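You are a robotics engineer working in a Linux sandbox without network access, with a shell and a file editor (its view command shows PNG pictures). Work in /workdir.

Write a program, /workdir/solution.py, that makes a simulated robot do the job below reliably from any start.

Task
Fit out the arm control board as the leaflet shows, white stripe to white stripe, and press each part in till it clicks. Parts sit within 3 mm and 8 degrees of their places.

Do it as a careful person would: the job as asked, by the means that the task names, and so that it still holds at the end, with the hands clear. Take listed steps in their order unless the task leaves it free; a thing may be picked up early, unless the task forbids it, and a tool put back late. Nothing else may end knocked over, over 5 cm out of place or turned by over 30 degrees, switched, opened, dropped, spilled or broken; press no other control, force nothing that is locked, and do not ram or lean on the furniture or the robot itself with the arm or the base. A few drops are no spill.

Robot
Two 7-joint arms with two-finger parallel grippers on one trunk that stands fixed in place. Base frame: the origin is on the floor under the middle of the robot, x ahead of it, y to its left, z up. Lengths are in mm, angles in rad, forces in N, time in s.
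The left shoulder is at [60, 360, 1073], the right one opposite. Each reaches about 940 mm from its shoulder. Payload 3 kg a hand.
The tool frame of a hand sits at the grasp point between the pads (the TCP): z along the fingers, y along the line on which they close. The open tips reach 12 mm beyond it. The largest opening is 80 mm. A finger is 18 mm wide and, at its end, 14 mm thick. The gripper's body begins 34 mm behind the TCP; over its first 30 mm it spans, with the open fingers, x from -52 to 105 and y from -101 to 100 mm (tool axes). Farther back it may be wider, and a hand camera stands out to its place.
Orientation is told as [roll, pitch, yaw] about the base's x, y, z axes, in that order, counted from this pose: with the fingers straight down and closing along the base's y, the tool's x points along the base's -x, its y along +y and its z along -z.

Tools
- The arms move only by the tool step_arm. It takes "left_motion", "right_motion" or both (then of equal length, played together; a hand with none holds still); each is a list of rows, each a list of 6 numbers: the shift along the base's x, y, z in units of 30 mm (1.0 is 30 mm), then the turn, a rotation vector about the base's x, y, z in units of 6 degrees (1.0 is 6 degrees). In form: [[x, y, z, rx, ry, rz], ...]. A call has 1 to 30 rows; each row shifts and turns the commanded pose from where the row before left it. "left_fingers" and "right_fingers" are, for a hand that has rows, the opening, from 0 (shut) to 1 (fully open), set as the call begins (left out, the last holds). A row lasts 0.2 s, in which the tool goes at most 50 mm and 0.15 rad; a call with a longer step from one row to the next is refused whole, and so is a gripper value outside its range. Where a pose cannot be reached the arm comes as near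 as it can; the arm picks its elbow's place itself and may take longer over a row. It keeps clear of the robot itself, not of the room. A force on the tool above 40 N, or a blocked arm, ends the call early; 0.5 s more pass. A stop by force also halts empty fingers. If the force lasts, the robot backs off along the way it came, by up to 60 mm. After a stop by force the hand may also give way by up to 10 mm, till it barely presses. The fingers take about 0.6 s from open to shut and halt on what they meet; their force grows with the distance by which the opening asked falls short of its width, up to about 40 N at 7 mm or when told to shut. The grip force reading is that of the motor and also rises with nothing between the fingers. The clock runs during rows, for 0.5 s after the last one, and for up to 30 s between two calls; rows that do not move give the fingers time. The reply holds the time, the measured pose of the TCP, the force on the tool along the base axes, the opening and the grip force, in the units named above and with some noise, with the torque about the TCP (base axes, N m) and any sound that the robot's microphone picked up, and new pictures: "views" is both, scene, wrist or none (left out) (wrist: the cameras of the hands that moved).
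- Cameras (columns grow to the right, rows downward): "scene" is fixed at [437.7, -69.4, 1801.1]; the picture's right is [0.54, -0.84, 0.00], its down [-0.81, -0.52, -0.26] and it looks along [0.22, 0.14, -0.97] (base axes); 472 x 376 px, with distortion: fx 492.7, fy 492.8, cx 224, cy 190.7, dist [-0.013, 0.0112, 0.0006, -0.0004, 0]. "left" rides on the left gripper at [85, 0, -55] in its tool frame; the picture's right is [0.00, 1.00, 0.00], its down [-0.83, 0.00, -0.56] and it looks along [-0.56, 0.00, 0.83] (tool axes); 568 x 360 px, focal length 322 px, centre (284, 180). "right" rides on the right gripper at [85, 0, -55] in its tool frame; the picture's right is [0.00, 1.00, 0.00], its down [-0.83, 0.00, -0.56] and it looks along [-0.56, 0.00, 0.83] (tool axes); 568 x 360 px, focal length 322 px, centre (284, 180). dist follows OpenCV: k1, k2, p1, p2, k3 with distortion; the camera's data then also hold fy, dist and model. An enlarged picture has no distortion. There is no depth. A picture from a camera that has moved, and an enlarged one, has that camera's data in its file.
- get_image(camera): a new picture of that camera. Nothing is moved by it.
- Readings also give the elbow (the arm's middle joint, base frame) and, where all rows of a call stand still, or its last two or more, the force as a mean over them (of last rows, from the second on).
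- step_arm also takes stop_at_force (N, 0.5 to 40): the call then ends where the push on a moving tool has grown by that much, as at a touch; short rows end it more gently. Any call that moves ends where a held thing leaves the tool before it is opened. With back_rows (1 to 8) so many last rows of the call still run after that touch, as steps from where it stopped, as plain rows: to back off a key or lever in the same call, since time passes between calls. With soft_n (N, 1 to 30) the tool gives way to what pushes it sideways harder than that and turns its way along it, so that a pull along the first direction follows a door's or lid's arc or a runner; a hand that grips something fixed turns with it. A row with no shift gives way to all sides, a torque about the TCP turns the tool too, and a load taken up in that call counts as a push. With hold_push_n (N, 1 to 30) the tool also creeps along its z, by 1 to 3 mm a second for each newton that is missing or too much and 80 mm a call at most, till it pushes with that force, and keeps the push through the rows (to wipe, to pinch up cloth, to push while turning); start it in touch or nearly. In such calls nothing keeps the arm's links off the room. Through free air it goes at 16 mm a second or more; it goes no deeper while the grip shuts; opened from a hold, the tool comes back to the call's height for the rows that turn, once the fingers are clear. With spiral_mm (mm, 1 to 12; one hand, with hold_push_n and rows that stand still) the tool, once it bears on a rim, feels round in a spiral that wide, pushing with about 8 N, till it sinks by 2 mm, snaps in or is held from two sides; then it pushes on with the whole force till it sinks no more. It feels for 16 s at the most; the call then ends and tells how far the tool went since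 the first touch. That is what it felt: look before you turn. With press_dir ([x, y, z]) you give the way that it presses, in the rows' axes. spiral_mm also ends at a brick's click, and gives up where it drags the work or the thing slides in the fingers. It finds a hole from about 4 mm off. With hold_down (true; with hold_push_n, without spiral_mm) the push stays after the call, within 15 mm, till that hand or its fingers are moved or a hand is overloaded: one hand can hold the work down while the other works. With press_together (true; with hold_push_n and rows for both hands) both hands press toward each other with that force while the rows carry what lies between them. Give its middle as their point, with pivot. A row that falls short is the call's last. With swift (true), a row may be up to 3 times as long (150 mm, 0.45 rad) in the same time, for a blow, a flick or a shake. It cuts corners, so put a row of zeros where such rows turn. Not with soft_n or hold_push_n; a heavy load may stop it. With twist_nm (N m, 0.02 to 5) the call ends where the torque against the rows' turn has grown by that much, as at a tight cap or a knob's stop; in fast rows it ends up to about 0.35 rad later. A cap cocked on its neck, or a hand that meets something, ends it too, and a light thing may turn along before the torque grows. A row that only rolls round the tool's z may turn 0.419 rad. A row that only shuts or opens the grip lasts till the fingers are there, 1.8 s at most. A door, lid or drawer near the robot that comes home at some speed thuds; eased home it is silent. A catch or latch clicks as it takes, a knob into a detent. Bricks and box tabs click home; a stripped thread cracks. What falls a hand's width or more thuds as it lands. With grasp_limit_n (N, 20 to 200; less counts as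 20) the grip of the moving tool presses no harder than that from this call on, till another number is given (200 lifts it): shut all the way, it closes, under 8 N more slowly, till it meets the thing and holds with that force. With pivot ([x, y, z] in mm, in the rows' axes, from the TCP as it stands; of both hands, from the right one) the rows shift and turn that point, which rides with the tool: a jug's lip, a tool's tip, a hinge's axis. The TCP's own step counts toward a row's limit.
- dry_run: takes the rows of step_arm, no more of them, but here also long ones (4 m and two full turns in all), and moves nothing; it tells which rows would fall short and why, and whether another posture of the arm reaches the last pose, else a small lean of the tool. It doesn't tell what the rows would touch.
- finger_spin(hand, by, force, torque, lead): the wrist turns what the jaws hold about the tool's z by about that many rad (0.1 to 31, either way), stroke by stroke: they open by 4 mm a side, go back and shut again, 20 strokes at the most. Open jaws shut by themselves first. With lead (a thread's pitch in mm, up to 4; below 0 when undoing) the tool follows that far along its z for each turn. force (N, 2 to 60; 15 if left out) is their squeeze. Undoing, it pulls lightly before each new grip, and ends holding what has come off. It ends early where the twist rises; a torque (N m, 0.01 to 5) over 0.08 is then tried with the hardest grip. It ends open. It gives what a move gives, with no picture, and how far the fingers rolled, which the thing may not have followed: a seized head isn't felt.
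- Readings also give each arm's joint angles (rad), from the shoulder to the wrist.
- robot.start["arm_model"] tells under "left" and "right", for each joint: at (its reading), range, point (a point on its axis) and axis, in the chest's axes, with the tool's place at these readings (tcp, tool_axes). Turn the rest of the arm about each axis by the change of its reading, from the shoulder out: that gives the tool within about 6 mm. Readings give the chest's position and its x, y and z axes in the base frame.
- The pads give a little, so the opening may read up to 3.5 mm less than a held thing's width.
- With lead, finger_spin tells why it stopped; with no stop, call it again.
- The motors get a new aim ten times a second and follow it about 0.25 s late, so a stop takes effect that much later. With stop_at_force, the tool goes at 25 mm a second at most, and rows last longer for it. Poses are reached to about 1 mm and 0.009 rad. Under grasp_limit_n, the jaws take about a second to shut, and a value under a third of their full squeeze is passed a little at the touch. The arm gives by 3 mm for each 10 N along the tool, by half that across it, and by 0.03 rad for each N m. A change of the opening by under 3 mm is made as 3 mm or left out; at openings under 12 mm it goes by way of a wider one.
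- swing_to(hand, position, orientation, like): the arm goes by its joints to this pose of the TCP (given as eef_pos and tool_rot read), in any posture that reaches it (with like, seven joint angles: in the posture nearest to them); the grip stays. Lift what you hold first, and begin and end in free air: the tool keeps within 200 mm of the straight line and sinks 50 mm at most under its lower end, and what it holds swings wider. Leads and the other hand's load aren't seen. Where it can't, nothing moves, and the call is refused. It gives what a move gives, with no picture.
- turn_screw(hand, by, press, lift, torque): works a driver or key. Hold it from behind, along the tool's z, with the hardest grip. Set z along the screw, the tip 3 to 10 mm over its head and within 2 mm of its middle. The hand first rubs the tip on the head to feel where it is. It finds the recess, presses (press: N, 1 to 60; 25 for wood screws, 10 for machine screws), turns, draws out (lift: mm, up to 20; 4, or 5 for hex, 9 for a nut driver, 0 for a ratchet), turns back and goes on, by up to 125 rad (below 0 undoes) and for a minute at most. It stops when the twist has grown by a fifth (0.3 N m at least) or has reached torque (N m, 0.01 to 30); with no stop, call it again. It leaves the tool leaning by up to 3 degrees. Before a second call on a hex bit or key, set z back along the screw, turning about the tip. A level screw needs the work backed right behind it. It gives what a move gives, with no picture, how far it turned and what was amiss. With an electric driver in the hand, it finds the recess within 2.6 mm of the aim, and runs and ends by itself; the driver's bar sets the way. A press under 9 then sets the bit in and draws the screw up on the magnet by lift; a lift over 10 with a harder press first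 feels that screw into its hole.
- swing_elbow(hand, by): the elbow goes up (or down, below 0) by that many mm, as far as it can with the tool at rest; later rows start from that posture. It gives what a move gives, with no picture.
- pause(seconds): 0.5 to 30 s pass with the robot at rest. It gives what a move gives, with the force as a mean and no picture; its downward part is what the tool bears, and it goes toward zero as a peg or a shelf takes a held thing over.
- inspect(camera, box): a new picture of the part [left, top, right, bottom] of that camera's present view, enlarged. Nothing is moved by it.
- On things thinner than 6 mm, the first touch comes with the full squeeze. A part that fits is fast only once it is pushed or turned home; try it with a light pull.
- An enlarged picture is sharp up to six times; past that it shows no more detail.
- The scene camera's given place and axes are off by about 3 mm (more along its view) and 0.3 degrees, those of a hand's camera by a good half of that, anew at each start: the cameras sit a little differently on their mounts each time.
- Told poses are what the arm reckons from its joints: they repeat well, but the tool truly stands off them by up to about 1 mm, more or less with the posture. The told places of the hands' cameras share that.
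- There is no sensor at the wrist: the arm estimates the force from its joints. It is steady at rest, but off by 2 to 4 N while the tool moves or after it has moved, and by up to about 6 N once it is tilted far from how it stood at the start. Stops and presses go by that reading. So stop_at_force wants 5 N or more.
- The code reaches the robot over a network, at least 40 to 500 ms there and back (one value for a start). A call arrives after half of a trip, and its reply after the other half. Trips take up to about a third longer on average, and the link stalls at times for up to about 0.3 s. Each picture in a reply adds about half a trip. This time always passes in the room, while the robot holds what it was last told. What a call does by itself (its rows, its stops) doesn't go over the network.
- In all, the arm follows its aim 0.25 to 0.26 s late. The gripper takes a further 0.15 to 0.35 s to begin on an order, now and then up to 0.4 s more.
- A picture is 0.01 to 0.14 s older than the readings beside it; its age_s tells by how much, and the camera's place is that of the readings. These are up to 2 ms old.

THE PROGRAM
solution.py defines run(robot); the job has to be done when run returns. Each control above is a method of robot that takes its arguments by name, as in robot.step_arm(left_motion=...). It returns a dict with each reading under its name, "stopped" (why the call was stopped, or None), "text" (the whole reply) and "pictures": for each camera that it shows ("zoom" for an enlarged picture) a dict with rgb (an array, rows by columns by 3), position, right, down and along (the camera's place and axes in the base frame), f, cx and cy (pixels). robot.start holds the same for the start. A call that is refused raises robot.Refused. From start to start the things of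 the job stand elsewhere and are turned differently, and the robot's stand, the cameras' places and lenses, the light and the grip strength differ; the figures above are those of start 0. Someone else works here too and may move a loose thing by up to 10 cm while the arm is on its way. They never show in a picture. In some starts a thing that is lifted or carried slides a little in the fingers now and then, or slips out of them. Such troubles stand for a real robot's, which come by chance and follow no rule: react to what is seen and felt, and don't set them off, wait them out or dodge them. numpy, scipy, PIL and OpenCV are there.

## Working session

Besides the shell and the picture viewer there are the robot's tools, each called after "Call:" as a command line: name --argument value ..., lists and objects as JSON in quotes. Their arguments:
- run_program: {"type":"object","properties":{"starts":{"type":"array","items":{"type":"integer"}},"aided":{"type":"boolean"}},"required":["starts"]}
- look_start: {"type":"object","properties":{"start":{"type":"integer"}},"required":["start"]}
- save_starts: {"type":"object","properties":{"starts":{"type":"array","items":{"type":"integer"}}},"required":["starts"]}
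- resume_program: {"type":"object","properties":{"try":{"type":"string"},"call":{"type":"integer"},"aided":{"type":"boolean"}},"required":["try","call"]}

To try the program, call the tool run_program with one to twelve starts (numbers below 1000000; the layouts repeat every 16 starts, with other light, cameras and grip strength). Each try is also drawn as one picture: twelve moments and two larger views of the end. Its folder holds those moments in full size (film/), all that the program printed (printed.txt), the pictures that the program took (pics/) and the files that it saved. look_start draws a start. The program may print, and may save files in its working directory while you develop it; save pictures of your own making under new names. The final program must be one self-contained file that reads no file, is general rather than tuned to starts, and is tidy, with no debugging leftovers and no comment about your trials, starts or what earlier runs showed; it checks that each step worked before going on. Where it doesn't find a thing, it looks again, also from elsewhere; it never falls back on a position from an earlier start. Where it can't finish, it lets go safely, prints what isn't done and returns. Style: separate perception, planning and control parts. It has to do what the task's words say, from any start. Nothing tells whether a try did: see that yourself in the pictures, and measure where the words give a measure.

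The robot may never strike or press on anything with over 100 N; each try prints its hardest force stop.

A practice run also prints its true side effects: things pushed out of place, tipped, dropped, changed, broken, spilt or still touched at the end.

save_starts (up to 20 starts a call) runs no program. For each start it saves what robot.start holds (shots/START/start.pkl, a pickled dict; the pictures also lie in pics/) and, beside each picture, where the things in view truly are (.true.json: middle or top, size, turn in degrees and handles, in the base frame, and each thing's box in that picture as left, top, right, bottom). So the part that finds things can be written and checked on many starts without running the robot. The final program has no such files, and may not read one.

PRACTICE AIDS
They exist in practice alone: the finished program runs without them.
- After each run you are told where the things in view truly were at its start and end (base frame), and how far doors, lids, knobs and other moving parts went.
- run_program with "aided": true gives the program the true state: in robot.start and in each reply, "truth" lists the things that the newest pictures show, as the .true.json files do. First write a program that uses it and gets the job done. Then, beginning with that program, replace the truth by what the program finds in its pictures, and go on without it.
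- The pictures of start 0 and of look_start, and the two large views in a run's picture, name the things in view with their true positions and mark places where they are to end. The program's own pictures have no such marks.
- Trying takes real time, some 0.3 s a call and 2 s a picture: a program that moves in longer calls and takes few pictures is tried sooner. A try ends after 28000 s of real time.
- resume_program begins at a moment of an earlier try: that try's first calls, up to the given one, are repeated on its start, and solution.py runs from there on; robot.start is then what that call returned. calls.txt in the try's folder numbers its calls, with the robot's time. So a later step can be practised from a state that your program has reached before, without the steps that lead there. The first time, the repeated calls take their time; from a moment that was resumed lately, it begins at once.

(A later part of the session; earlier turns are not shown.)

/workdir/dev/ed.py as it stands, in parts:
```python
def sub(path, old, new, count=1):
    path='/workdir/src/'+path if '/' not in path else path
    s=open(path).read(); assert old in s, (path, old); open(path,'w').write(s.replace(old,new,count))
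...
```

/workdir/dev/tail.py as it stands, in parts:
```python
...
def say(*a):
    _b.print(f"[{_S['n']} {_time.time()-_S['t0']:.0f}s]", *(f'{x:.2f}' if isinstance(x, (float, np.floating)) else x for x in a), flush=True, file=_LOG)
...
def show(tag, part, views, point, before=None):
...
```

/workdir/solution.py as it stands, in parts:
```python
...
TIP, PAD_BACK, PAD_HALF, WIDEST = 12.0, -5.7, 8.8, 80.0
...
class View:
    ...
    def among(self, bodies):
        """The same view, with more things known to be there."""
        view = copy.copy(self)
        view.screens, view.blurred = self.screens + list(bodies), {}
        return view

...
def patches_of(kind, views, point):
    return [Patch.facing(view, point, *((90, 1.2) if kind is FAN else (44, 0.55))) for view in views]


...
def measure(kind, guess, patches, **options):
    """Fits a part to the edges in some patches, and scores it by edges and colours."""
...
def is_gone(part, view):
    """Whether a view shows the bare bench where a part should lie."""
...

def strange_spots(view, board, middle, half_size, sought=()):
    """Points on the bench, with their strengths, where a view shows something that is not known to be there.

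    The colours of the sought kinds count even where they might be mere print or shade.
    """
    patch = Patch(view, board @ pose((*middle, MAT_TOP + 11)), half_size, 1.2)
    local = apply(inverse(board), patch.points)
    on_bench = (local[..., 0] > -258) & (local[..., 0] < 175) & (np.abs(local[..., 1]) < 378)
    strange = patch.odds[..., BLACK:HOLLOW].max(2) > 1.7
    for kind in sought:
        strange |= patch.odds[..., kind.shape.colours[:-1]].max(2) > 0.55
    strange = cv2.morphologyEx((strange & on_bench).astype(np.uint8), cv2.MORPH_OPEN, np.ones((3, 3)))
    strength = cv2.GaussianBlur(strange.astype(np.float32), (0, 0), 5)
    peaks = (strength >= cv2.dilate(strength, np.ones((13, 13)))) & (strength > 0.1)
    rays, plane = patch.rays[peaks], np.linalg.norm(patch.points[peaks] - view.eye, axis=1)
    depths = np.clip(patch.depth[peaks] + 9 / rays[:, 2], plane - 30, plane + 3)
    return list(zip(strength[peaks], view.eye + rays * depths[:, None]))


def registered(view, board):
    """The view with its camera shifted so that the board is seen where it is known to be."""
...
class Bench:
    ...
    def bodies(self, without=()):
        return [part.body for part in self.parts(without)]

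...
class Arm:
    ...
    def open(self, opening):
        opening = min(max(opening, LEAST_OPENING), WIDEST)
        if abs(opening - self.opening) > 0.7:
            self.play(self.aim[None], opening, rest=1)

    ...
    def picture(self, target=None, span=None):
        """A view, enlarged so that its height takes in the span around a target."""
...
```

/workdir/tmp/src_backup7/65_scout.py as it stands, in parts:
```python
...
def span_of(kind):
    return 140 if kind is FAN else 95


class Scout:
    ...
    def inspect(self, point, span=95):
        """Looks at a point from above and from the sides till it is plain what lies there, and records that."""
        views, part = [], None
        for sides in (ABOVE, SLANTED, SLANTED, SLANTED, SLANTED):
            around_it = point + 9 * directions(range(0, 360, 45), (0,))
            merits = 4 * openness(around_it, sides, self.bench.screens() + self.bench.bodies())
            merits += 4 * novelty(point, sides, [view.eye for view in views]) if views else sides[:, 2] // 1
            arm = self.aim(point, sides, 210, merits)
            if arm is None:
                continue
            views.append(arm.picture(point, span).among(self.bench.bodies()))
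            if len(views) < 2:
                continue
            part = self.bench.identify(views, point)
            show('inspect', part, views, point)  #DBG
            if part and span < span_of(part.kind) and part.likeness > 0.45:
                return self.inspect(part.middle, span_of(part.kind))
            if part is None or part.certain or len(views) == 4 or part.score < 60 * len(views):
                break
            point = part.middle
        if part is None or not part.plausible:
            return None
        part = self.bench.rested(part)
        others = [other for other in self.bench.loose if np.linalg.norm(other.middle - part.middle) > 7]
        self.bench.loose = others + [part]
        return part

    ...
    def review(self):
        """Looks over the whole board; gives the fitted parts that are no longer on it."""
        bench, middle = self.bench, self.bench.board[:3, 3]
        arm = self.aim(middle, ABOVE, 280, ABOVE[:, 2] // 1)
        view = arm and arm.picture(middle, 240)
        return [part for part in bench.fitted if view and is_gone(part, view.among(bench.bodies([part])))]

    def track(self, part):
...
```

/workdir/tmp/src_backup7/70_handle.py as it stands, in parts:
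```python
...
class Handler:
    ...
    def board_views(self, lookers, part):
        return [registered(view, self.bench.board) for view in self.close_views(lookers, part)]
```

```bash
cd /workdir; cat src/70_handle.py; cat src/40_bench.py
```

```text
# Heights of a part over its seat: with its pins just above the socket, and clear of its neighbours.
HOVER, CLEAR = PIN_LENGTH + 3, 36.0
# What one arm keeps from the wrist and forearm of the other, beyond the usual margin.
BERTH = 45.0
# Limits of the grip: for a part that is only laid aside, and for one that is to be pressed home.
GENTLE, FIRM = 20, 200


class Handler:
    """Picks parts up, passes them on, lays them down and presses them home, and checks each move."""

    def __init__(self, arms, bench, scout):
        self.arms, self.bench, self.scout = arms, bench, scout
        self.doubts = []

    def pick(self, plan):
        arm, part, grasp, bench = plan.arm, plan.part, plan.grasp, self.bench
        arm.other.park()
        arm.open(grasp.width + 2 * PLAY)
        if not arm.travel(backed(part.pose @ grasp.tools, STANDOFF)):
            raise Trouble("there was no way to the part")
        part = self.confirm(arm, part)
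        if part is None:
            return
        self.doubts.clear()
        tools = shifted(part.pose @ grasp.tools, np.arange(0, 2.1, 0.5)[:, None] * UP)
        hands = replace(grasp, tools=tools).hands()
        costs = crowding(hands, bench.obstacles([part])) + 0.5 * np.arange(len(tools))
        goal = tools[costs.argmin()]
        arm.move(backed(goal, 32), 12)
        arm.settle(backed(goal, 32))
        left = arm.approach(goal)
        say('approach left', left, arm.force, costs)  #DBG
        bench.loose.remove(part)
        if left < 3:
            arm.shut(grasp_limit_n=GENTLE if plan.aside else FIRM)
        say('closed', arm.opening, 'width', grasp.width, arm.force)  #DBG
        if left >= 3 or not max(0.6 * grasp.width - 4, 1) < arm.opening < grasp.width + 2.5:
            arm.open(grasp.width + 2 * PLAY + 1)
            arm.move(backed(arm.aim, STANDOFF), 10)
            self.scout.track(part)
            raise Trouble("the fingers did not close on the part")
        arm.held = part.moved(inverse(arm.tool))
        first, second = plan_lift(arm, bench.obstacles())
        arm.play(np.concatenate([line(arm.aim, first, 3), line(first, second, 5)]), stop_at_force=15)
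        self.examine(arm, [arm])
        inward = plan_draw_in(arm, bench)
        say('draw in', difference(arm.aim, inward)[0], arm.tool[:3, 3])  #DBG
        if difference(arm.aim, inward)[0] > 15:
            arm.move(inward, rest=1)

    def confirm(self, arm, part):
        """Looks at a part before it is grasped; gives it as this arm sees it, or None if things may have changed.

        A part that was doubted and then found again on the same spot is not doubted twice.
        """
        bench = self.bench
        bench.loose.remove(part)
        view = arm.picture(part.middle, span_of(part.kind))
        own = view.among(bench.bodies())
        seen = measure(part.kind, part.pose, patches_of(part.kind, [own], part.middle), doubt=(1, 1, 1, 3, 3, 3))
        show('confirm', seen, [view], part.middle, part)  #DBG
        if seen.support > (0.3 if seen.likeness > 0.4 else 0.52) and seen.agrees(part, 3.0, 10):
            views, slack = [own] + part.views, [0.1] + [0.9] * len(part.views)
            part = replace(part, pose=fit(part.kind.shape, seen.pose, views, (2, 1, 0.7), slack=slack).pose)
        elif all(np.linalg.norm(part.middle - point) > 6 for point in self.doubts):
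            self.doubts.append(part.middle)
            if seen.support < 0.3 and is_gone(part, own):
                self.scout.survey([part.kind], part.middle)
            else:
                self.scout.track(part)
            return None
        bench.loose.append(part)
        middle = apply(inverse(bench.board), part.middle)[:2]
        return None if self.scout.follow_up(view, middle, (45, 45), 0.4, bench.blemishes) else part

    def examine(self, holder, lookers, on_board=False):
        """Measures where a held part is, true for the first of the arms that look at it; gives it in the base frame."""
        self.check_hold(holder)
        expected = holder.held.moved(holder.tool)
        views = (self.board_views if on_board else self.close_views)(lookers, expected)
        part = find_again(expected, views, 0.2 if on_board else [0.1, 1.0][:len(views)])
        show('examine', part, views, expected.middle, expected)  #DBG
        if part.support < 0.28:
            raise Trouble("the part could not be made out in the hand")
        holder.held = part.moved(inverse(holder.tool))
        return part

    def check_hold(self, arm):
        """If the fingers have shut on nothing, looks for the part that slipped from them."""
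        if arm.opening > 0.8:
            return
        part, arm.held = arm.held.moved(arm.tool), None
        arm.move(backed(arm.aim, STANDOFF), 12, stop_at_force=10)
        arm.open(WIDEST)
        self.scout.survey([part.kind], part.middle)
        raise Trouble(f"the {part.kind.name} slipped from the fingers")

    def hand_over(self, giver, plan, takes):
        """Passes the held part to the other hand, with the planned grasp or one near it."""
        taker = giver.other
        taker.park()
        if not giver.travel(plan.station @ inverse(giver.held.pose)):
            raise Trouble("there was no way to the hand-over")
        taker.open(plan.take.width + 6)
        if not taker.travel(backed(plan.station @ plan.take.tools, STANDOFF)):
            raise Trouble("there was no way to the hand-over")
        part = self.examine(giver, [taker, giver])
        give = grasp_of(giver)[0]
        takes = takes[(remoteness(takes.tools, inverse(part.pose) @ backed(taker.tool, -STANDOFF)) < 14)
                      & (takes.width == plan.take.width)]
        takes = takes.charged(meeting_cost(holding_boxes(give), takes))
        takes = takes.charged(by_family(takes, lambda some: hemming(taker, part.pose @ some.tools)))
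        say('takes', len(takes), takes.cost[:1], takes.area[:1], 'planned', plan.take.cost, plan.take.area)  #DBG
        if not len(takes) or takes.cost[0] > plan.cost + 2:
            return
        goal = part.pose @ takes.tools[0]
        taker.move(backed(goal, 32), 12)
        taker.settle(backed(goal, 32))
        left = taker.approach(goal)
        if left < 3:
            taker.shut(grasp_limit_n=FIRM)
        say('take left', left, 'closed', taker.opening, 'width', takes.width[0], taker.force, giver.force)  #DBG
        if left >= 3 or not max(takes.width[0] - 4.5, 1) < taker.opening < takes.width[0] + 1.5:
            taker.open(takes.width[0] + 7)
            taker.move(backed(taker.aim, STANDOFF), 10)
            raise Trouble("the other hand did not close on the part")
        taker.held, giver.held = part.moved(inverse(taker.tool)), None
        away = backed(giver.aim, STANDOFF)
        for spare, force in ((5, 12), (12, 20), (19, 35)):
            giver.open(give.width + spare)
            if giver.move(away, 5, stop_at_force=force):
                break

    def put_down(self, arm):
        """Lays the held part on a free spot, and looks how it came to lie."""
        arm.other.park()
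        for goal in plan_put_down(arm, self.bench)[:5]:
            if arm.travel(shifted(goal, 30 * UP)):
                break
        else:
            raise Trouble("there was no place to lay the part")
        self.check_hold(arm)
        held = arm.held
        laid, carried = self.release(arm, goal), held.moved(arm.tool)
        seen = find_again(carried, self.close_views([arm], carried), 0.1)
        show('clings', seen, seen.views, carried.middle, carried)  #DBG
        if seen.plausible and seen.agrees(carried, 18, 30):
            self.pull_off(arm, seen.moved(inverse(arm.tool)))
        else:
            self.scout.track(laid)

    def release(self, arm, goal):
        """Lowers the held part toward a goal till it touches, and lets go of it; gives it as it was then."""
        arm.approach(goal, 6)
        part, arm.held = arm.held.moved(arm.tool), None
        arm.open(arm.opening + GIVE + 8)
        arm.move(backed(arm.aim, STANDOFF), 8)
        return part

    def pull_off(self, arm, part):
        """Has the other hand take a part, given in the tool frame, that clings to an opened finger."""
        opening = arm.opening
        arm.open(60)
        arm.held = part.moved(pose((0, np.sign(part.middle[1]) * (arm.opening - opening) / 2, 0)))
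        takes = grasps_of(part.kind)
        takes = takes.charged(22 / takes.area)
        plan = plan_pass(arm, arm.other, grasp_of(arm), takes, self.bench)
        if plan is None:
            raise Trouble("the part clings to a finger")
        self.hand_over(arm, plan, takes)

    def let_go(self, arm):
        """Frees a hand: on a chosen spot, or else on the middle of the foam pad on its own side."""
        with suppress(Trouble):
            self.put_down(arm)
        spot = pose(apply(self.bench.board, (0, arm.sign * PAD_MIDDLE, FOAM_TOP + TIP)), DOWNWARD)
        if arm.held and arm.travel(shifted(spot, 100 * UP)):
            self.release(arm, spot)

    def insert(self, arm, seat, home):
        """Brings the held part over its socket and presses it in; tells whether it is home."""
        helper = arm.other
        helper.park()
        if not arm.travel(shifted(home, CLEAR * UP) @ inverse(arm.held.pose)):
            raise Trouble("there was no way to the socket")
        lookers = [arm, helper] if self.watch(helper, arm, home) else [arm]
        for _ in range(3):
            before = arm.held
            part = self.examine(arm, lookers, on_board=True)
            if not before.agrees(arm.held, 2.5, 6):
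                arm.move(shifted(arm.aim, UP * max(home[2, 3] + CLEAR - part.pose[2, 3], 0)), 8)
                return False
            hover = shifted(home, HOVER * UP) @ inverse(arm.held.pose)
            distance, angle = difference(arm.tool, hover)
            say('hover off', (arm.tool - hover)[:3, 3], angle)  #DBG
            if distance > 8:
                above = shifted(hover, UP * (arm.tool - hover)[2, 3])
                arm.move(above, 8)
                if arm.approach(hover) > 3:
                    arm.move(above, 8)
                    raise Trouble("something is in the way of the part")
            arm.settle(hover, 0.35)
            if distance < 1.5 and angle < 2:
                break
        helper.park()
        self.press(arm, Part(seat.kind, home))
        return True

    def watch(self, helper, arm, home):
        """Brings the other camera to where it sees the held part and its socket across the line of the own one."""
        part = Part(arm.held.kind, shifted(home, HOVER * UP))
        tool = part.pose @ inverse(arm.held.pose)
        sides = directions(range(0, 360, 20), (25, 38, 50))
        bodies = [(arm.body[0], tool)] + self.bench.screens() + self.bench.bodies()
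        merits = (4 * openness(apply(part.pose, part.kind.shape.edge_points[:60]), sides, bodies)
                  + 3 * novelty(part.middle, sides, [(tool @ arm.mount)[:3, 3]]))
        lowered = arm_boxes(arm, shifted(tool, -5 * UP)[None], arm.joints[None], arm.boxes)[0]
        avoid = [lowered, lowered[-2:].grown(BERTH)]
        good = merits > merits.max() - 1.6
        return any(helper.face(part.middle, sides[good], distance, merits[good], avoid) for distance in (200, 260, 320))

    def press(self, arm, part):
        """Pushes the held part straight down, ever harder, till it clicks; then lets go and looks that it stays."""
        goal, slack, unloaded = part.pose @ inverse(arm.held.pose), (arm.aim - arm.tool)[:3, 3], arm.force
        arm.clicked, step, height = False, -10 * UP, np.inf
        for _ in range(9):
            went = arm.move(shifted(arm.aim, step), 1.5, rest=2)
            hangs = (arm.tool - goal)[2, 3] > max(height - 0.6, 3)
            if went and hangs and not arm.clicked and (arm.force - unloaded)[2] < 25:
                say('   wiggle', (arm.tool - goal)[:3, 3], arm.force - unloaded)  #DBG
                went = arm.play(wiggle(arm.aim, part.middle), rest=2)
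            load, height = arm.force - unloaded, (arm.tool - goal)[2, 3]
            say('   push', (arm.tool - goal)[:3, 3], load, f'{arm.opening:.1f}')  #DBG
            if arm.clicked or not went or load[2] > 33 or height < -3:
                break
            step = np.r_[np.clip(0.3 * load[:2], -2.5, 2.5), -np.clip((35 - load[2]) / 2.2, 1.5, 5)]
        arm.move(pose(arm.tool[:3, 3] + slack, arm.aim[:3, :3]), 4, rest=1)
        say('   eased', (arm.tool - goal)[:3, 3], arm.force - unloaded)  #DBG
        if not arm.clicked:
            arm.move(shifted(arm.aim, 30 * UP), 3, stop_at_force=25)
            raise Trouble("the part did not click")
        arm.held = None
        arm.open(arm.opening + GIVE + 4)
        arm.move(backed(arm.aim, STANDOFF), 5, stop_at_force=12)
        views = self.board_views([arm], part)
        patches = patches_of(part.kind, views, part.middle)
        seen = measure(part.kind, part.pose, patches, doubt=(1, 1, 1, 2, 2, 2), slack=0.2)
        show('seated', seen, views, part.middle, part)  #DBG
        if seen.support < 0.3 and is_gone(part, views[0]):
            self.scout.survey([part.kind], part.middle)
            raise Trouble("the part did not stay in its socket")
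        self.bench.fitted.append(part)

    def close_views(self, lookers, part):
        return [arm.picture(part.middle, 0.8 * span_of(part.kind)).among(self.bench.bodies()) for arm in lookers]

    def board_views(self, lookers, part):
        return [registered(view, self.bench.board) for view in self.close_views(lookers, part)]


@dataclass
class Bench:
    """What is known of the work place."""
    board: np.ndarray = None
    leaflet: np.ndarray = None
    loose: list = field(default_factory=list)
    fitted: list = field(default_factory=list)
    blemishes: list = field(default_factory=list)

    def fixtures(self):
        if self.board is None:
            return Boxes.from_limits([(250, 1500, -900, 900, 0, 850), (680, 1500, -900, 900, 0, 1020)])
        neighbours = [(x, 450, side * y, side * 900, MAT_TOP, top)
                      for side in (-1, 1) for x, y, top in ((-250, 425, 60), (220, 460, 260))]
        limits = [TABLE_LIMITS, MAT_LIMITS, PLATE_LIMITS, np.add(CIRCUIT_LIMITS, (0, 0, 0, 0, PLATE_TOP, 0.5)),
                  (430, 900, -900, 900, -100, 900), *FOAM_PADS, *neighbours, *(limits for _, limits in sockets())]
        if self.leaflet is None:
            frame = self.board @ pose((130, 0, TABLE_TOP), turn("y", LEAFLET_LEAN))
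            leaflet = Boxes.from_limits([np.multiply(LEAFLET_LIMITS, (1, 1, 1.8, 1.8, 1, 1))]).placed(frame)
        else:
            leaflet = Boxes.from_limits([np.add(LEAFLET_LIMITS, (-4, 0, -6, 6, 0, 6))]).placed(self.leaflet)
        return Boxes.join([Boxes.from_limits(limits).placed(self.board), leaflet])

    def parts(self, without=()):
        return [part for part in self.loose + self.fitted if part not in without]

    def obstacles(self, without=()):
        return Boxes.join([self.fixtures()] + [part.boxes for part in self.parts(without)])

    def screens(self):
        """The fixed things that stand up from the table."""
        known = ((BOARD, self.board), (PADS, self.board), (LEAFLET, self.leaflet))
        return [body for body in known if body[1] is not None]

    def ground(self):
        return [] if self.board is None else [(GROUND, self.board)]

    def bodies(self, without=()):
        return [part.body for part in self.parts(without)]

    def rested(self, part):
        """The part, raised by as much as it was measured to reach into the surface on which it lies."""
        corners = apply(inverse(self.board) @ part.pose, part.kind.shape.corners)[:, None] - SURFACES.centre
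        over = (np.abs(corners) < SURFACES.half - 2)[..., :2].all(2)
        depths = (SURFACES.half - corners)[over, 2]
        return part.moved(pose(UP * depths[depths < 3.5].max(initial=0)))

    def lies_free(self, part):
        """Whether a part lies along the middle of a foam pad, with no other near it."""
        place = apply(inverse(self.board), part.middle)
        alone = all(gaps(part.boxes, other.boxes, 30).min() > 25 for other in self.loose if other is not part)
        return alone and abs(abs(place[1]) - PAD_MIDDLE) < 20 and -140 < place[0] < 80

    def missing(self):
        """The kinds of which fewer parts are known than the board takes."""
        known = [part.kind for part in self.parts()]
        needed = [seat.kind for step in STEPS for seat in step]
        return [kind for kind in KINDS if known.count(kind) < needed.count(kind)]

    def unfinished(self):
        """The kinds of which not all parts are fitted."""
        return replace(self, loose=[]).missing()

    def identify(self, views, point):
        """The part that some views show at a point; a missing one may be faint, but must not be part of a known one."""
        part = recognise(views, point, self.unfinished())
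        if part and part.support > 0.5:
            return part
        faint = recognise(views, point, self.missing(), bonus=0.8)
        apart = faint and all(gaps(faint.boxes, other.boxes, 1).min() > -3 for other in self.parts())
        return best_of([faint, part or faint]) if apart and faint.support > 0.5 else part
```

```bash
cd /workdir; cat src/30_see.py; ls dev; ls runs | tail -3
```

```text
# ======================================================================================
# Perception
# ======================================================================================

# A tint is (log R/G, log B/G).  Glare and shade spread each colour along a line of tints.
# Rows: colour, how usual it is, the line's two ends, scatter, darkest and brightest value (the mat's green is 100).
SWATCHES = (
    (MAT, 1.0, (-0.26, 0.24), (-0.30, 0.27), 0.022, 50, 185),
    (MAT, 0.8, (-0.18, 0.18), (-0.30, 0.27), 0.03, 15, 80),
    (FOAM, 1.0, (0.29, 0.08), (0.34, 0.07), 0.03, 40, 270),
    (FOAM, 0.6, (0.12, 0.15), (0.38, 0.06), 0.06, 20, 130),
    (TABLE, 1.0, (0.0, 0.0), (0.01, -0.02), 0.025, 60, 280),
    (STEEL, 1.0, (0.0, 0.0), (-0.03, 0.03), 0.03, 20, 260),
    (STEEL, 0.5, (0.0, 0.0), (-0.25, 0.22), 0.04, 15, 130),
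    (LACQUER, 1.0, (-0.46, -0.22), (-0.95, -0.35), 0.05, 35, 110),
    (LACQUER, 1.0, (-0.15, -0.06), (-0.46, -0.22), 0.04, 55, 190),
    (LACQUER, 0.7, (0.0, 0.0), (-0.15, -0.06), 0.03, 130, 280),
    (MOSS, 1.0, (-0.15, -0.11), (-0.5, -0.42), 0.04, 25, 85),
    (MOSS, 0.3, (-0.05, -0.04), (-0.3, -0.25), 0.04, 70, 150),
    (BLACK, 1.0, (0.0, 0.0), (-0.03, 0.02), 0.04, 0, 72),
    (BLACK, 0.3, (0.0, 0.0), (-0.02, 0.01), 0.03, 0, 150),
    (BLACK, 0.3, (0.1, -0.2), (-0.2, 0.2), 0.12, 0, 50),
    (WHITE, 1.0, (0.0, 0.0), (-0.02, 0.01), 0.035, 90, 400),
    (SILVER, 1.0, (0.0, -0.02), (-0.03, 0.03), 0.05, 50, 400),
    (SILVER, 0.3, (0.0, 0.0), (-0.6, 0.6), 0.08, 15, 170),
    (SILVER, 0.1, (0.0, 0.0), (0.01, 0.0), 0.7, 15, 170),
    (GOLD, 1.0, (0.08, -0.3), (0.2, -0.8), 0.08, 40, 280),
    (GOLD, 0.25, (-0.05, 0.0), (0.2, -0.3), 0.18, 30, 300),
    (GREEN, 1.0, (-0.58, -0.41), (-0.84, -0.58), 0.05, 45, 210),
    (GREEN, 0.7, (-0.6, -0.2), (-0.75, -0.45), 0.09, 25, 100),
    (GREEN, 0.4, (-0.3, -0.22), (-0.58, -0.41), 0.04, 130, 250),
    (TEAL, 1.0, (-0.4, 0.0), (-0.88, 0.0), 0.05, 25, 120),
    (TEAL, 0.5, (-0.08, 0.0), (-0.4, 0.0), 0.035, 70, 190),
    (PURPLE, 1.0, (0.35, 0.65), (0.6, 1.0), 0.11, 20, 270),
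    (PURPLE, 0.5, (0.15, 0.35), (0.35, 0.65), 0.1, 15, 300),
    (RED, 1.0, (0.85, 0.0), (1.7, -0.28), 0.13, 30, 300),
    (RED, 0.6, (0.48, 0.0), (0.85, 0.0), 0.06, 130, 320),
    (RED, 0.6, (0.6, 0.2), (1.0, 0.05), 0.12, 15, 100),
    (YELLOW, 1.0, (0.16, -1.0), (0.18, -2.6), 0.09, 45, 260),
    (YELLOW, 0.5, (0.15, -0.55), (0.16, -1.0), 0.08, 30, 280),
    (CYAN, 1.0, (-0.55, 0.37), (-0.98, 0.45), 0.045, 35, 220),
    (CYAN, 0.5, (-0.27, 0.25), (-0.55, 0.37), 0.03, 175, 260),
    (NAVY, 1.0, (-0.4, 0.52), (-0.9, 0.7), 0.055, 20, 220),
    (NAVY, 0.6, (-0.25, 0.38), (-0.4, 0.52), 0.04, 15, 240),
    (HOLLOW, 1.0, (0.0, 0.0), (0.01, 0.0), 0.6, 0, 400),
)
MAT_TINT, TINTS, VALUES = np.array([-0.29, 0.27]), 104, 24


def tint_of(rgb):
    logs = np.log(np.asarray(rgb, np.float32) + 8)
    return logs[..., [0, 2]] - logs[..., 1:2]


def shade_of(rgb):
    """Row of the colour table for each pixel."""
    tints = (np.arcsinh(tint_of(rgb) / 0.4) * 20 + TINTS / 2).astype(np.int32).clip(0, TINTS - 1)
    values = (np.log(rgb.max(-1) / 8 + 1) * 6).astype(np.int32).clip(0, VALUES - 1)
    return (tints[..., 0] * TINTS + tints[..., 1]) * VALUES + values


@cache
def colour_table():
    """How well each shade suits each colour."""
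    steps = 0.4 * np.sinh((np.arange(TINTS) + 0.5 - TINTS / 2) / 20)
    tint = np.stack(np.meshgrid(steps, steps, indexing="ij"), -1).reshape(-1, 1, 2)
    value = 8 * np.exp((np.arange(VALUES) + 0.5) / 6)
    table = np.zeros((TINTS ** 2 * VALUES, OTHER + 1), np.float32)
    for colour, usual, start, end, scatter, darkest, brightest in SWATCHES:
        along = np.subtract(end, start)
        share = np.clip((tint - start) @ along / (along @ along), 0, 1)
        off = np.linalg.norm(tint - start - share[..., None] * along, axis=2) / (scatter + 1.2 / value)
        beyond = np.maximum(np.log((darkest + 8) / value), np.log(value / (brightest + 8))).clip(0)
        suits = usual * np.exp(-0.5 * (off - 0.7).clip(0) ** 2 - 0.5 * (beyond / 0.18) ** 2)
        table[:, colour] = np.maximum(table[:, colour], suits.ravel())
    return table


def white_balance(rgb):
    """Gains that give the blue mat, which fills much of the picture, its usual colour."""
    pixels = cv2.blur(rgb, (5, 5))[::3, ::3].reshape(-1, 3)
    tints, middle = tint_of(pixels), np.array([-0.22, 0.18])
    for radius in (0.25, 0.15, 0.1, 0.06, 0.06):
        on_mat = np.linalg.norm(tints - middle, axis=1) < radius
        if on_mat.mean() < 0.01:
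            return None
        middle = np.median(tints[on_mat], 0)
    red, blue = np.exp(MAT_TINT - middle)
    return np.array([red, 1, blue], np.float32) * 100 / np.median(pixels[on_mat, 1]).astype(np.float32)


class View:
    """A picture with the pose of its camera; screens are the (shape, pose) pairs that may hide things in it."""

    def __init__(self, picture, camera, gains, screens=(), ground=()):
        self.rgb, self.focal = picture["rgb"], picture["f"]
        self.centre = np.array([picture["cx"], picture["cy"]]) - 0.5
        self.size = np.array(self.rgb.shape[1::-1])
        self.camera, self.gains, self.screens, self.ground = camera, gains, list(screens), list(ground)
        self.blurred = {}

    @property
    def eye(self):
        return self.camera[:3, 3]

    def among(self, bodies):
        """The same view, with more things known to be there."""
        view = copy.copy(self)
        view.screens, view.blurred = self.screens + list(bodies), {}
        return view

    def project(self, points):
        local = (points - self.eye) @ self.camera[:3, :3]
        return self.centre + self.focal * local[..., :2] / np.maximum(local[..., 2:], 1e-3)

    def shows(self, points, border=2):
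        pixels = self.project(points)
        return ((pixels >= border) & (pixels < self.size - border)).all(-1)

    def grain(self, point):
        """Size of a pixel at a point."""
        return (point - self.eye) @ self.camera[:3, 2] / self.focal

    def sample(self, points, step):
        """Colours at a 2-D array of points that lie about step apart."""
        blur = int(np.clip(np.round(2 * np.log2(step / self.grain(points.reshape(-1, 3)[0]))), 0, 8))
        if blur not in self.blurred:
            self.blurred[blur] = cv2.GaussianBlur(self.rgb * self.gains, (0, 0), 0.5 * 2 ** (blur / 2))
        pixels = self.project(points).astype(np.float32)
        return cv2.remap(self.blurred[blur], pixels, None, cv2.INTER_LINEAR, borderMode=cv2.BORDER_REPLICATE)

    def cast(self, rays, bodies):
        """Distance to the nearest of the bodies along each ray from the camera, and its colour."""
        depth, colour = np.full(len(rays), np.inf), np.full(len(rays), OTHER)
        for shape, frame in bodies:
            found, tint, _ = shape.cast(apply(inverse(frame), self.eye), rays @ frame[:3, :3])
            colour, depth = np.where(found < depth, tint, colour), np.minimum(found, depth)
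        return depth, colour


class Scan:
    """Lines across the edges of a shape in one view, with the evidence for the edge at each step along them."""

    STEPS = np.arange(-15, 16)

    def __init__(self, view, shape, frame, reach, count):
        grain = view.grain(apply(frame, shape.middle))
        self.step = max(reach / 12, 0.6 * grain)
        self.noise = 0.07 + 0.35 * grain
        eye = apply(inverse(frame), view.eye)
        sight = shape.edge_points - eye
        facing = (shape.edge_sides @ sight[:, :, None] < 0).any((1, 2))
        shown = np.flatnonzero(facing & view.shows(apply(frame, shape.edge_points), 4))
        self.index, self.length = shown[:count], shape.spacing * max(len(shown) / count, 1)
        across, colours = self._visible(view, shape, frame, eye, max(0.3, 1.2 * grain))
        self.local = shape.edge_points[self.index]
        self.points, self.across = apply(frame, self.local), across @ frame[:3, :3].T
        self.offsets = self.STEPS[3:-3] * self.step
        self.evidence = self._evidence(view, colours) if len(self.index) else np.zeros((0, len(self.offsets)))

    def _visible(self, view, shape, frame, eye, aside):
        """Keeps the edge points that nothing hides and that part unlike faces; gives the colours on both sides."""
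        sight = shape.edge_points[self.index] - eye
        across = np.cross(unit(sight), shape.edge_ways[self.index])
        broadside = np.linalg.norm(across, axis=1) > 0.3
        across = unit(across)
        rays = unit(np.vstack([sight, sight - aside * across, sight + aside * across]))
        depth, colours, normals = shape.cast(eye, rays)
        screen = view.cast(rays @ frame[:3, :3].T, view.screens)[0].reshape(3, -1)
        distance = np.linalg.norm(sight, axis=1)
        colours, normals = colours.reshape(3, -1)[1:], normals.reshape(3, -1, 3)[1:]
        seen = (depth[:len(sight)] > distance - 0.15) & (screen.min(0) > distance - 0.5)
        parting = (colours[0] != colours[1]) | (((normals[0] * normals[1]).sum(1) < 0.8) & (colours[0] != OTHER))
        keep = broadside & seen & parting
        self.index = self.index[keep]
        return across[keep], colours[:, keep]

    def _evidence(self, view, colours):
        rgb = view.sample(self.points[:, None] + self.STEPS[:, None] * self.step * self.across[:, None], self.step)
        slope = np.linalg.norm(rgb[:, 2:] - rgb[:, :-2], axis=2)
        peak = cv2.dilate(slope, np.ones((1, 5)))[:, 2:-2] + 1e-3
        floor = 1.5 + 2.5 * np.percentile(slope, 35) + 0.04 * rgb[:, 3:-3].max(2)
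        edge = (slope[:, 2:-2] / peak) ** 4 * peak ** 3 / (peak ** 3 + floor ** 3)
        shades = shade_of(rgb)
        for own, other, side in zip(colours, colours[::-1], (shades[:, :-6], shades[:, 6:])):
            suits = colour_table()[side, np.where(own == OTHER, other, own)[:, None]]
            edge *= np.where((own == OTHER)[:, None], 1 - 0.7 * suits, 0.1 + 0.9 * np.sqrt(suits))
        self.weights = np.where(colours[0] == colours[1], 0.4, 1.0)
        return edge

    def match(self, frame, shift, spread):
        """For each line, how far its edge lies from that of the shape at this pose, and the trust in that."""
        points = apply(frame, self.local)
        gap = self.offsets - ((points + shift - self.points) * self.across).sum(1)[:, None]
        belief = self.evidence * np.exp(-0.5 * (gap / spread) ** 2)
        total = belief.sum(1) + 1e-9
        return points, (belief * gap).sum(1) / total, total / (total + 0.25)


@dataclass
class Fit:
    """A fitted pose, the shift of each view, and the lengths of edge that were looked for and found."""
    pose: np.ndarray
    shifts: np.ndarray
    asked: float
    found: float

    @property
    def support(self):
        return self.found / max(self.asked, 15)


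def fit(shape, frame, views, reaches=(3.0, 1.4, 0.7), doubt=(8, 8, 8, 25, 25, 25), axes=np.eye(3), slack=0.5,
        count=500):
    """Moves a shape from a first guess till its edges lie on those in the views.

    The doubt in the guess is given in mm and degrees along some axes; each view may be off by about slack.
    """
    guess, shifts = frame, np.zeros((len(views), 3))
    firmness = np.repeat(np.broadcast_to(slack, len(views)) ** -2.0, 3)
    spin = np.kron(np.eye(2), axes)
    anchor = spin @ np.diag(1 / np.r_[doubt[:3], np.radians(doubt[3:])] ** 2) @ spin.T
    for reach in reaches:
        scans = [Scan(view, shape, shifted(frame, shift), reach, count) for view, shift in zip(views, shifts)]
        for spread in (5.0, 4.0, 3.0, 2.5, 2.0, 1.5, 1.2):
            middle = apply(frame, shape.middle)
            normal = np.diag(np.r_[np.zeros(6), firmness])
            normal[:6, :6] = anchor
            back = np.r_[apply(guess, shape.middle) - middle, rotvec(guess[:3, :3] @ frame[:3, :3].T)]
            pull = np.r_[anchor @ back, -shifts.ravel() * firmness]
            found = asked = 0.0
            for k, scan in enumerate(scans):
                if not len(scan.index):
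                    continue
                points, gap, trust = scan.match(frame, shifts[k], spread * scan.step)
                trust *= scan.weights
                found, asked = found + trust.sum() * scan.length, asked + scan.weights.sum() * scan.length
                rows = np.hstack([scan.across, np.cross(points - middle, scan.across), scan.across])
                weighed = rows.T * trust * 20 / (max(len(gap), 60) * max(scan.noise, scan.step / 2) ** 2)
                slots = np.r_[0:6, 6 + 3 * k:9 + 3 * k]
                normal[np.ix_(slots, slots)] += weighed @ rows
                pull[slots] += weighed @ gap
            move = np.linalg.solve(normal, pull) * (1.5 if spread > 2.2 else 1.0)
            rotation = from_rotvec(move[3:6])
            frame = pose(middle + move[:3] - rotation @ middle, rotation) @ frame
            shifts += move[6:].reshape(-1, 3)
    return Fit(frame, shifts, asked, found)
a1.py
all7.sh
bad.py
base.py
brief.py
build.py
ck.py
data.py
dropper.py
drops.py
dsheet.py
e1.py
e2.py
ed.py
ends.py
fake.py
insp.py
landings.py
last.py
lib.py
lint.py
mc.py
mont.py
pic2call.py
pick.py
pickstats.py
pmodels.py
poses.py
probe2.py
probe3.py
probe_base.py
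pushes.py
seg.sh
sheet.py
show.py
slips.py
stop0.py
stop1.py
t1.py
t10.py
t11.py
t12.py
t13.py
t14.py
t15.py
t2.py
t3.py
t4.py
t46.py
t47.py
t47b.py
t5.py
t6.py
t7.py
t8.py
t9.py
tail.py
tpin.py
treg.py
x1.py
x2.py
x3.py
x4.py
x5.py
x6.py
x7.py
x8.py
x9.py
041_start97
041_start98
041_start99
```

```bash
cd /workdir/dev; cat > /tmp/e.py <<'EOF'
from ed import sub
sub('65_scout.py', '''        view = arm and arm.picture(middle, 240)
        return [part for part in bench.fitted if view and is_gone(part, view.among(bench.bodies([part])))]
''', '''        if arm is None:
            return []
        arm.open(WIDEST)
        whole = arm.picture(middle, 260)
        doubted = [part for part in bench.fitted if is_gone(part, whole.among(bench.bodies([part])))]
        say('doubted', [(part.kind.name, part.middle) for part in doubted])  #DBG
        close = [arm.picture(part.middle, span_of(part.kind)).among(bench.bodies([part])) for part in doubted]
        return [part for part, view in zip(doubted, close) if has_left(part, registered(view, bench.board))]
''')
sub('37_find.py', '''def strange_spots(view,''', '''def has_left(part, view):
    """Whether a close view shows neither the edges nor the colours of a part in its socket."""
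    patches = patches_of(part.kind, [view], part.middle)
    seen = measure(part.kind, part.pose, patches, doubt=(1, 1, 1, 2, 2, 2), slack=0.2)
    show('seated', seen, [view], part.middle, part)  #DBG
    return seen.support < 0.3 and is_gone(part, view)


def strange_spots(view,''')
sub('70_handle.py', '''        views = self.board_views([arm], part)
        patches = patches_of(part.kind, views, part.middle)
        seen = measure(part.kind, part.pose, patches, doubt=(1, 1, 1, 2, 2, 2), slack=0.2)
        show('seated', seen, views, part.middle, part)  #DBG
        if seen.support < 0.3 and is_gone(part, views[0]):
''', '''        if has_left(part, *self.board_views([arm], part)):
''')
EOF
PYTHONPATH=.:$PYTHONPATH python /tmp/e.py; cd ..; python dev/build.py final && python dev/lint.py; diff solution.py tmp/final_v7.py; wc solution.py; cat dev/ends.py; ls runs/041_start100 runs/041_start100/pics | tail -12
```

```text
2494 lines
unused def run
undefined x top
undefined leg top
undefined limits top
undefined y top
undefined kind top
undefined has_left review
[]
2116,2122c2116,2117
<         if arm is None:
<             return []
<         arm.open(WIDEST)
<         whole = arm.picture(middle, 260)
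<         doubted = [part for part in bench.fitted if is_gone(part, whole.among(bench.bodies([part])))]
<         close = [arm.picture(part.middle, span_of(part.kind)).among(bench.bodies([part])) for part in doubted]
<         return [part for part, view in zip(doubted, close) if has_left(part, registered(view, bench.board))]
---
>         view = arm and arm.picture(middle, 240)
>         return [part for part in bench.fitted if view and is_gone(part, view.among(bench.bodies([part])))]
  2494  14815 123286 solution.py
import glob,os,sys
from PIL import Image, ImageDraw
runs=sorted(glob.glob(f'/workdir/runs/{sys.argv[1]}_start*'),key=lambda r:int(r.split('start')[-1]))
s=Image.new('RGB',(3*568,(len(runs)+2)//3*360))
for i,r in enumerate(runs):
    fs=sorted(glob.glob(f'{r}/pics/*.png'),key=lambda f:int(os.path.basename(f).split('_')[0]))
    im=Image.open(fs[-1]).convert('RGB').resize((568,360)); ImageDraw.Draw(im).text((2,2),r[-12:],fill=(255,255,0))
    s.paste(im,(i%3*568,i//3*360))
s.save('/workdir/tmp/a.png')
966_zoom.json
966_zoom.png
971_zoom.json
971_zoom.png
977_zoom.json
977_zoom.png
978_zoom.json
978_zoom.png
994_zoom.json
994_zoom.png
995_zoom.json
995_zoom.pngTraceback (most recent call last):
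  File "/tmp/e.py", line 13, in <module>
    sub('37_find.py', '''def strange_spots(view,''', '''def has_left(part, view):
    ~~~^^^^^^^^^^^^^^^^^^^^^^^^^^^^^^^^^^^^^^^^^^^^^^^^^^^^^^^^^^^^^^^^^^^^^^^^^^
        """Whether a close view shows neither the edges nor the colours of a part in its socket."""
        ^^^^^^^^^^^^^^^^^^^^^^^^^^^^^^^^^^^^^^^^^^^^^^^^^^^^^^^^^^^^^^^^^^^^^^^^^^^^^^^^^^^^^^^^^^^
    ...<5 lines>...
    
    
    def strange_spots(view,''')
    ^^^^^^^^^^^^^^^^^^^^^^^^^^^
  File "/workdir/dev/ed.py", line 3, in sub
    s=open(path).read(); assert old in s, (path, old); open(path,'w').write(s.replace(old,new,count))
                                ^^^^^^^^
AssertionError: ('/workdir/src/37_find.py', 'def strange_spots(view,')
```

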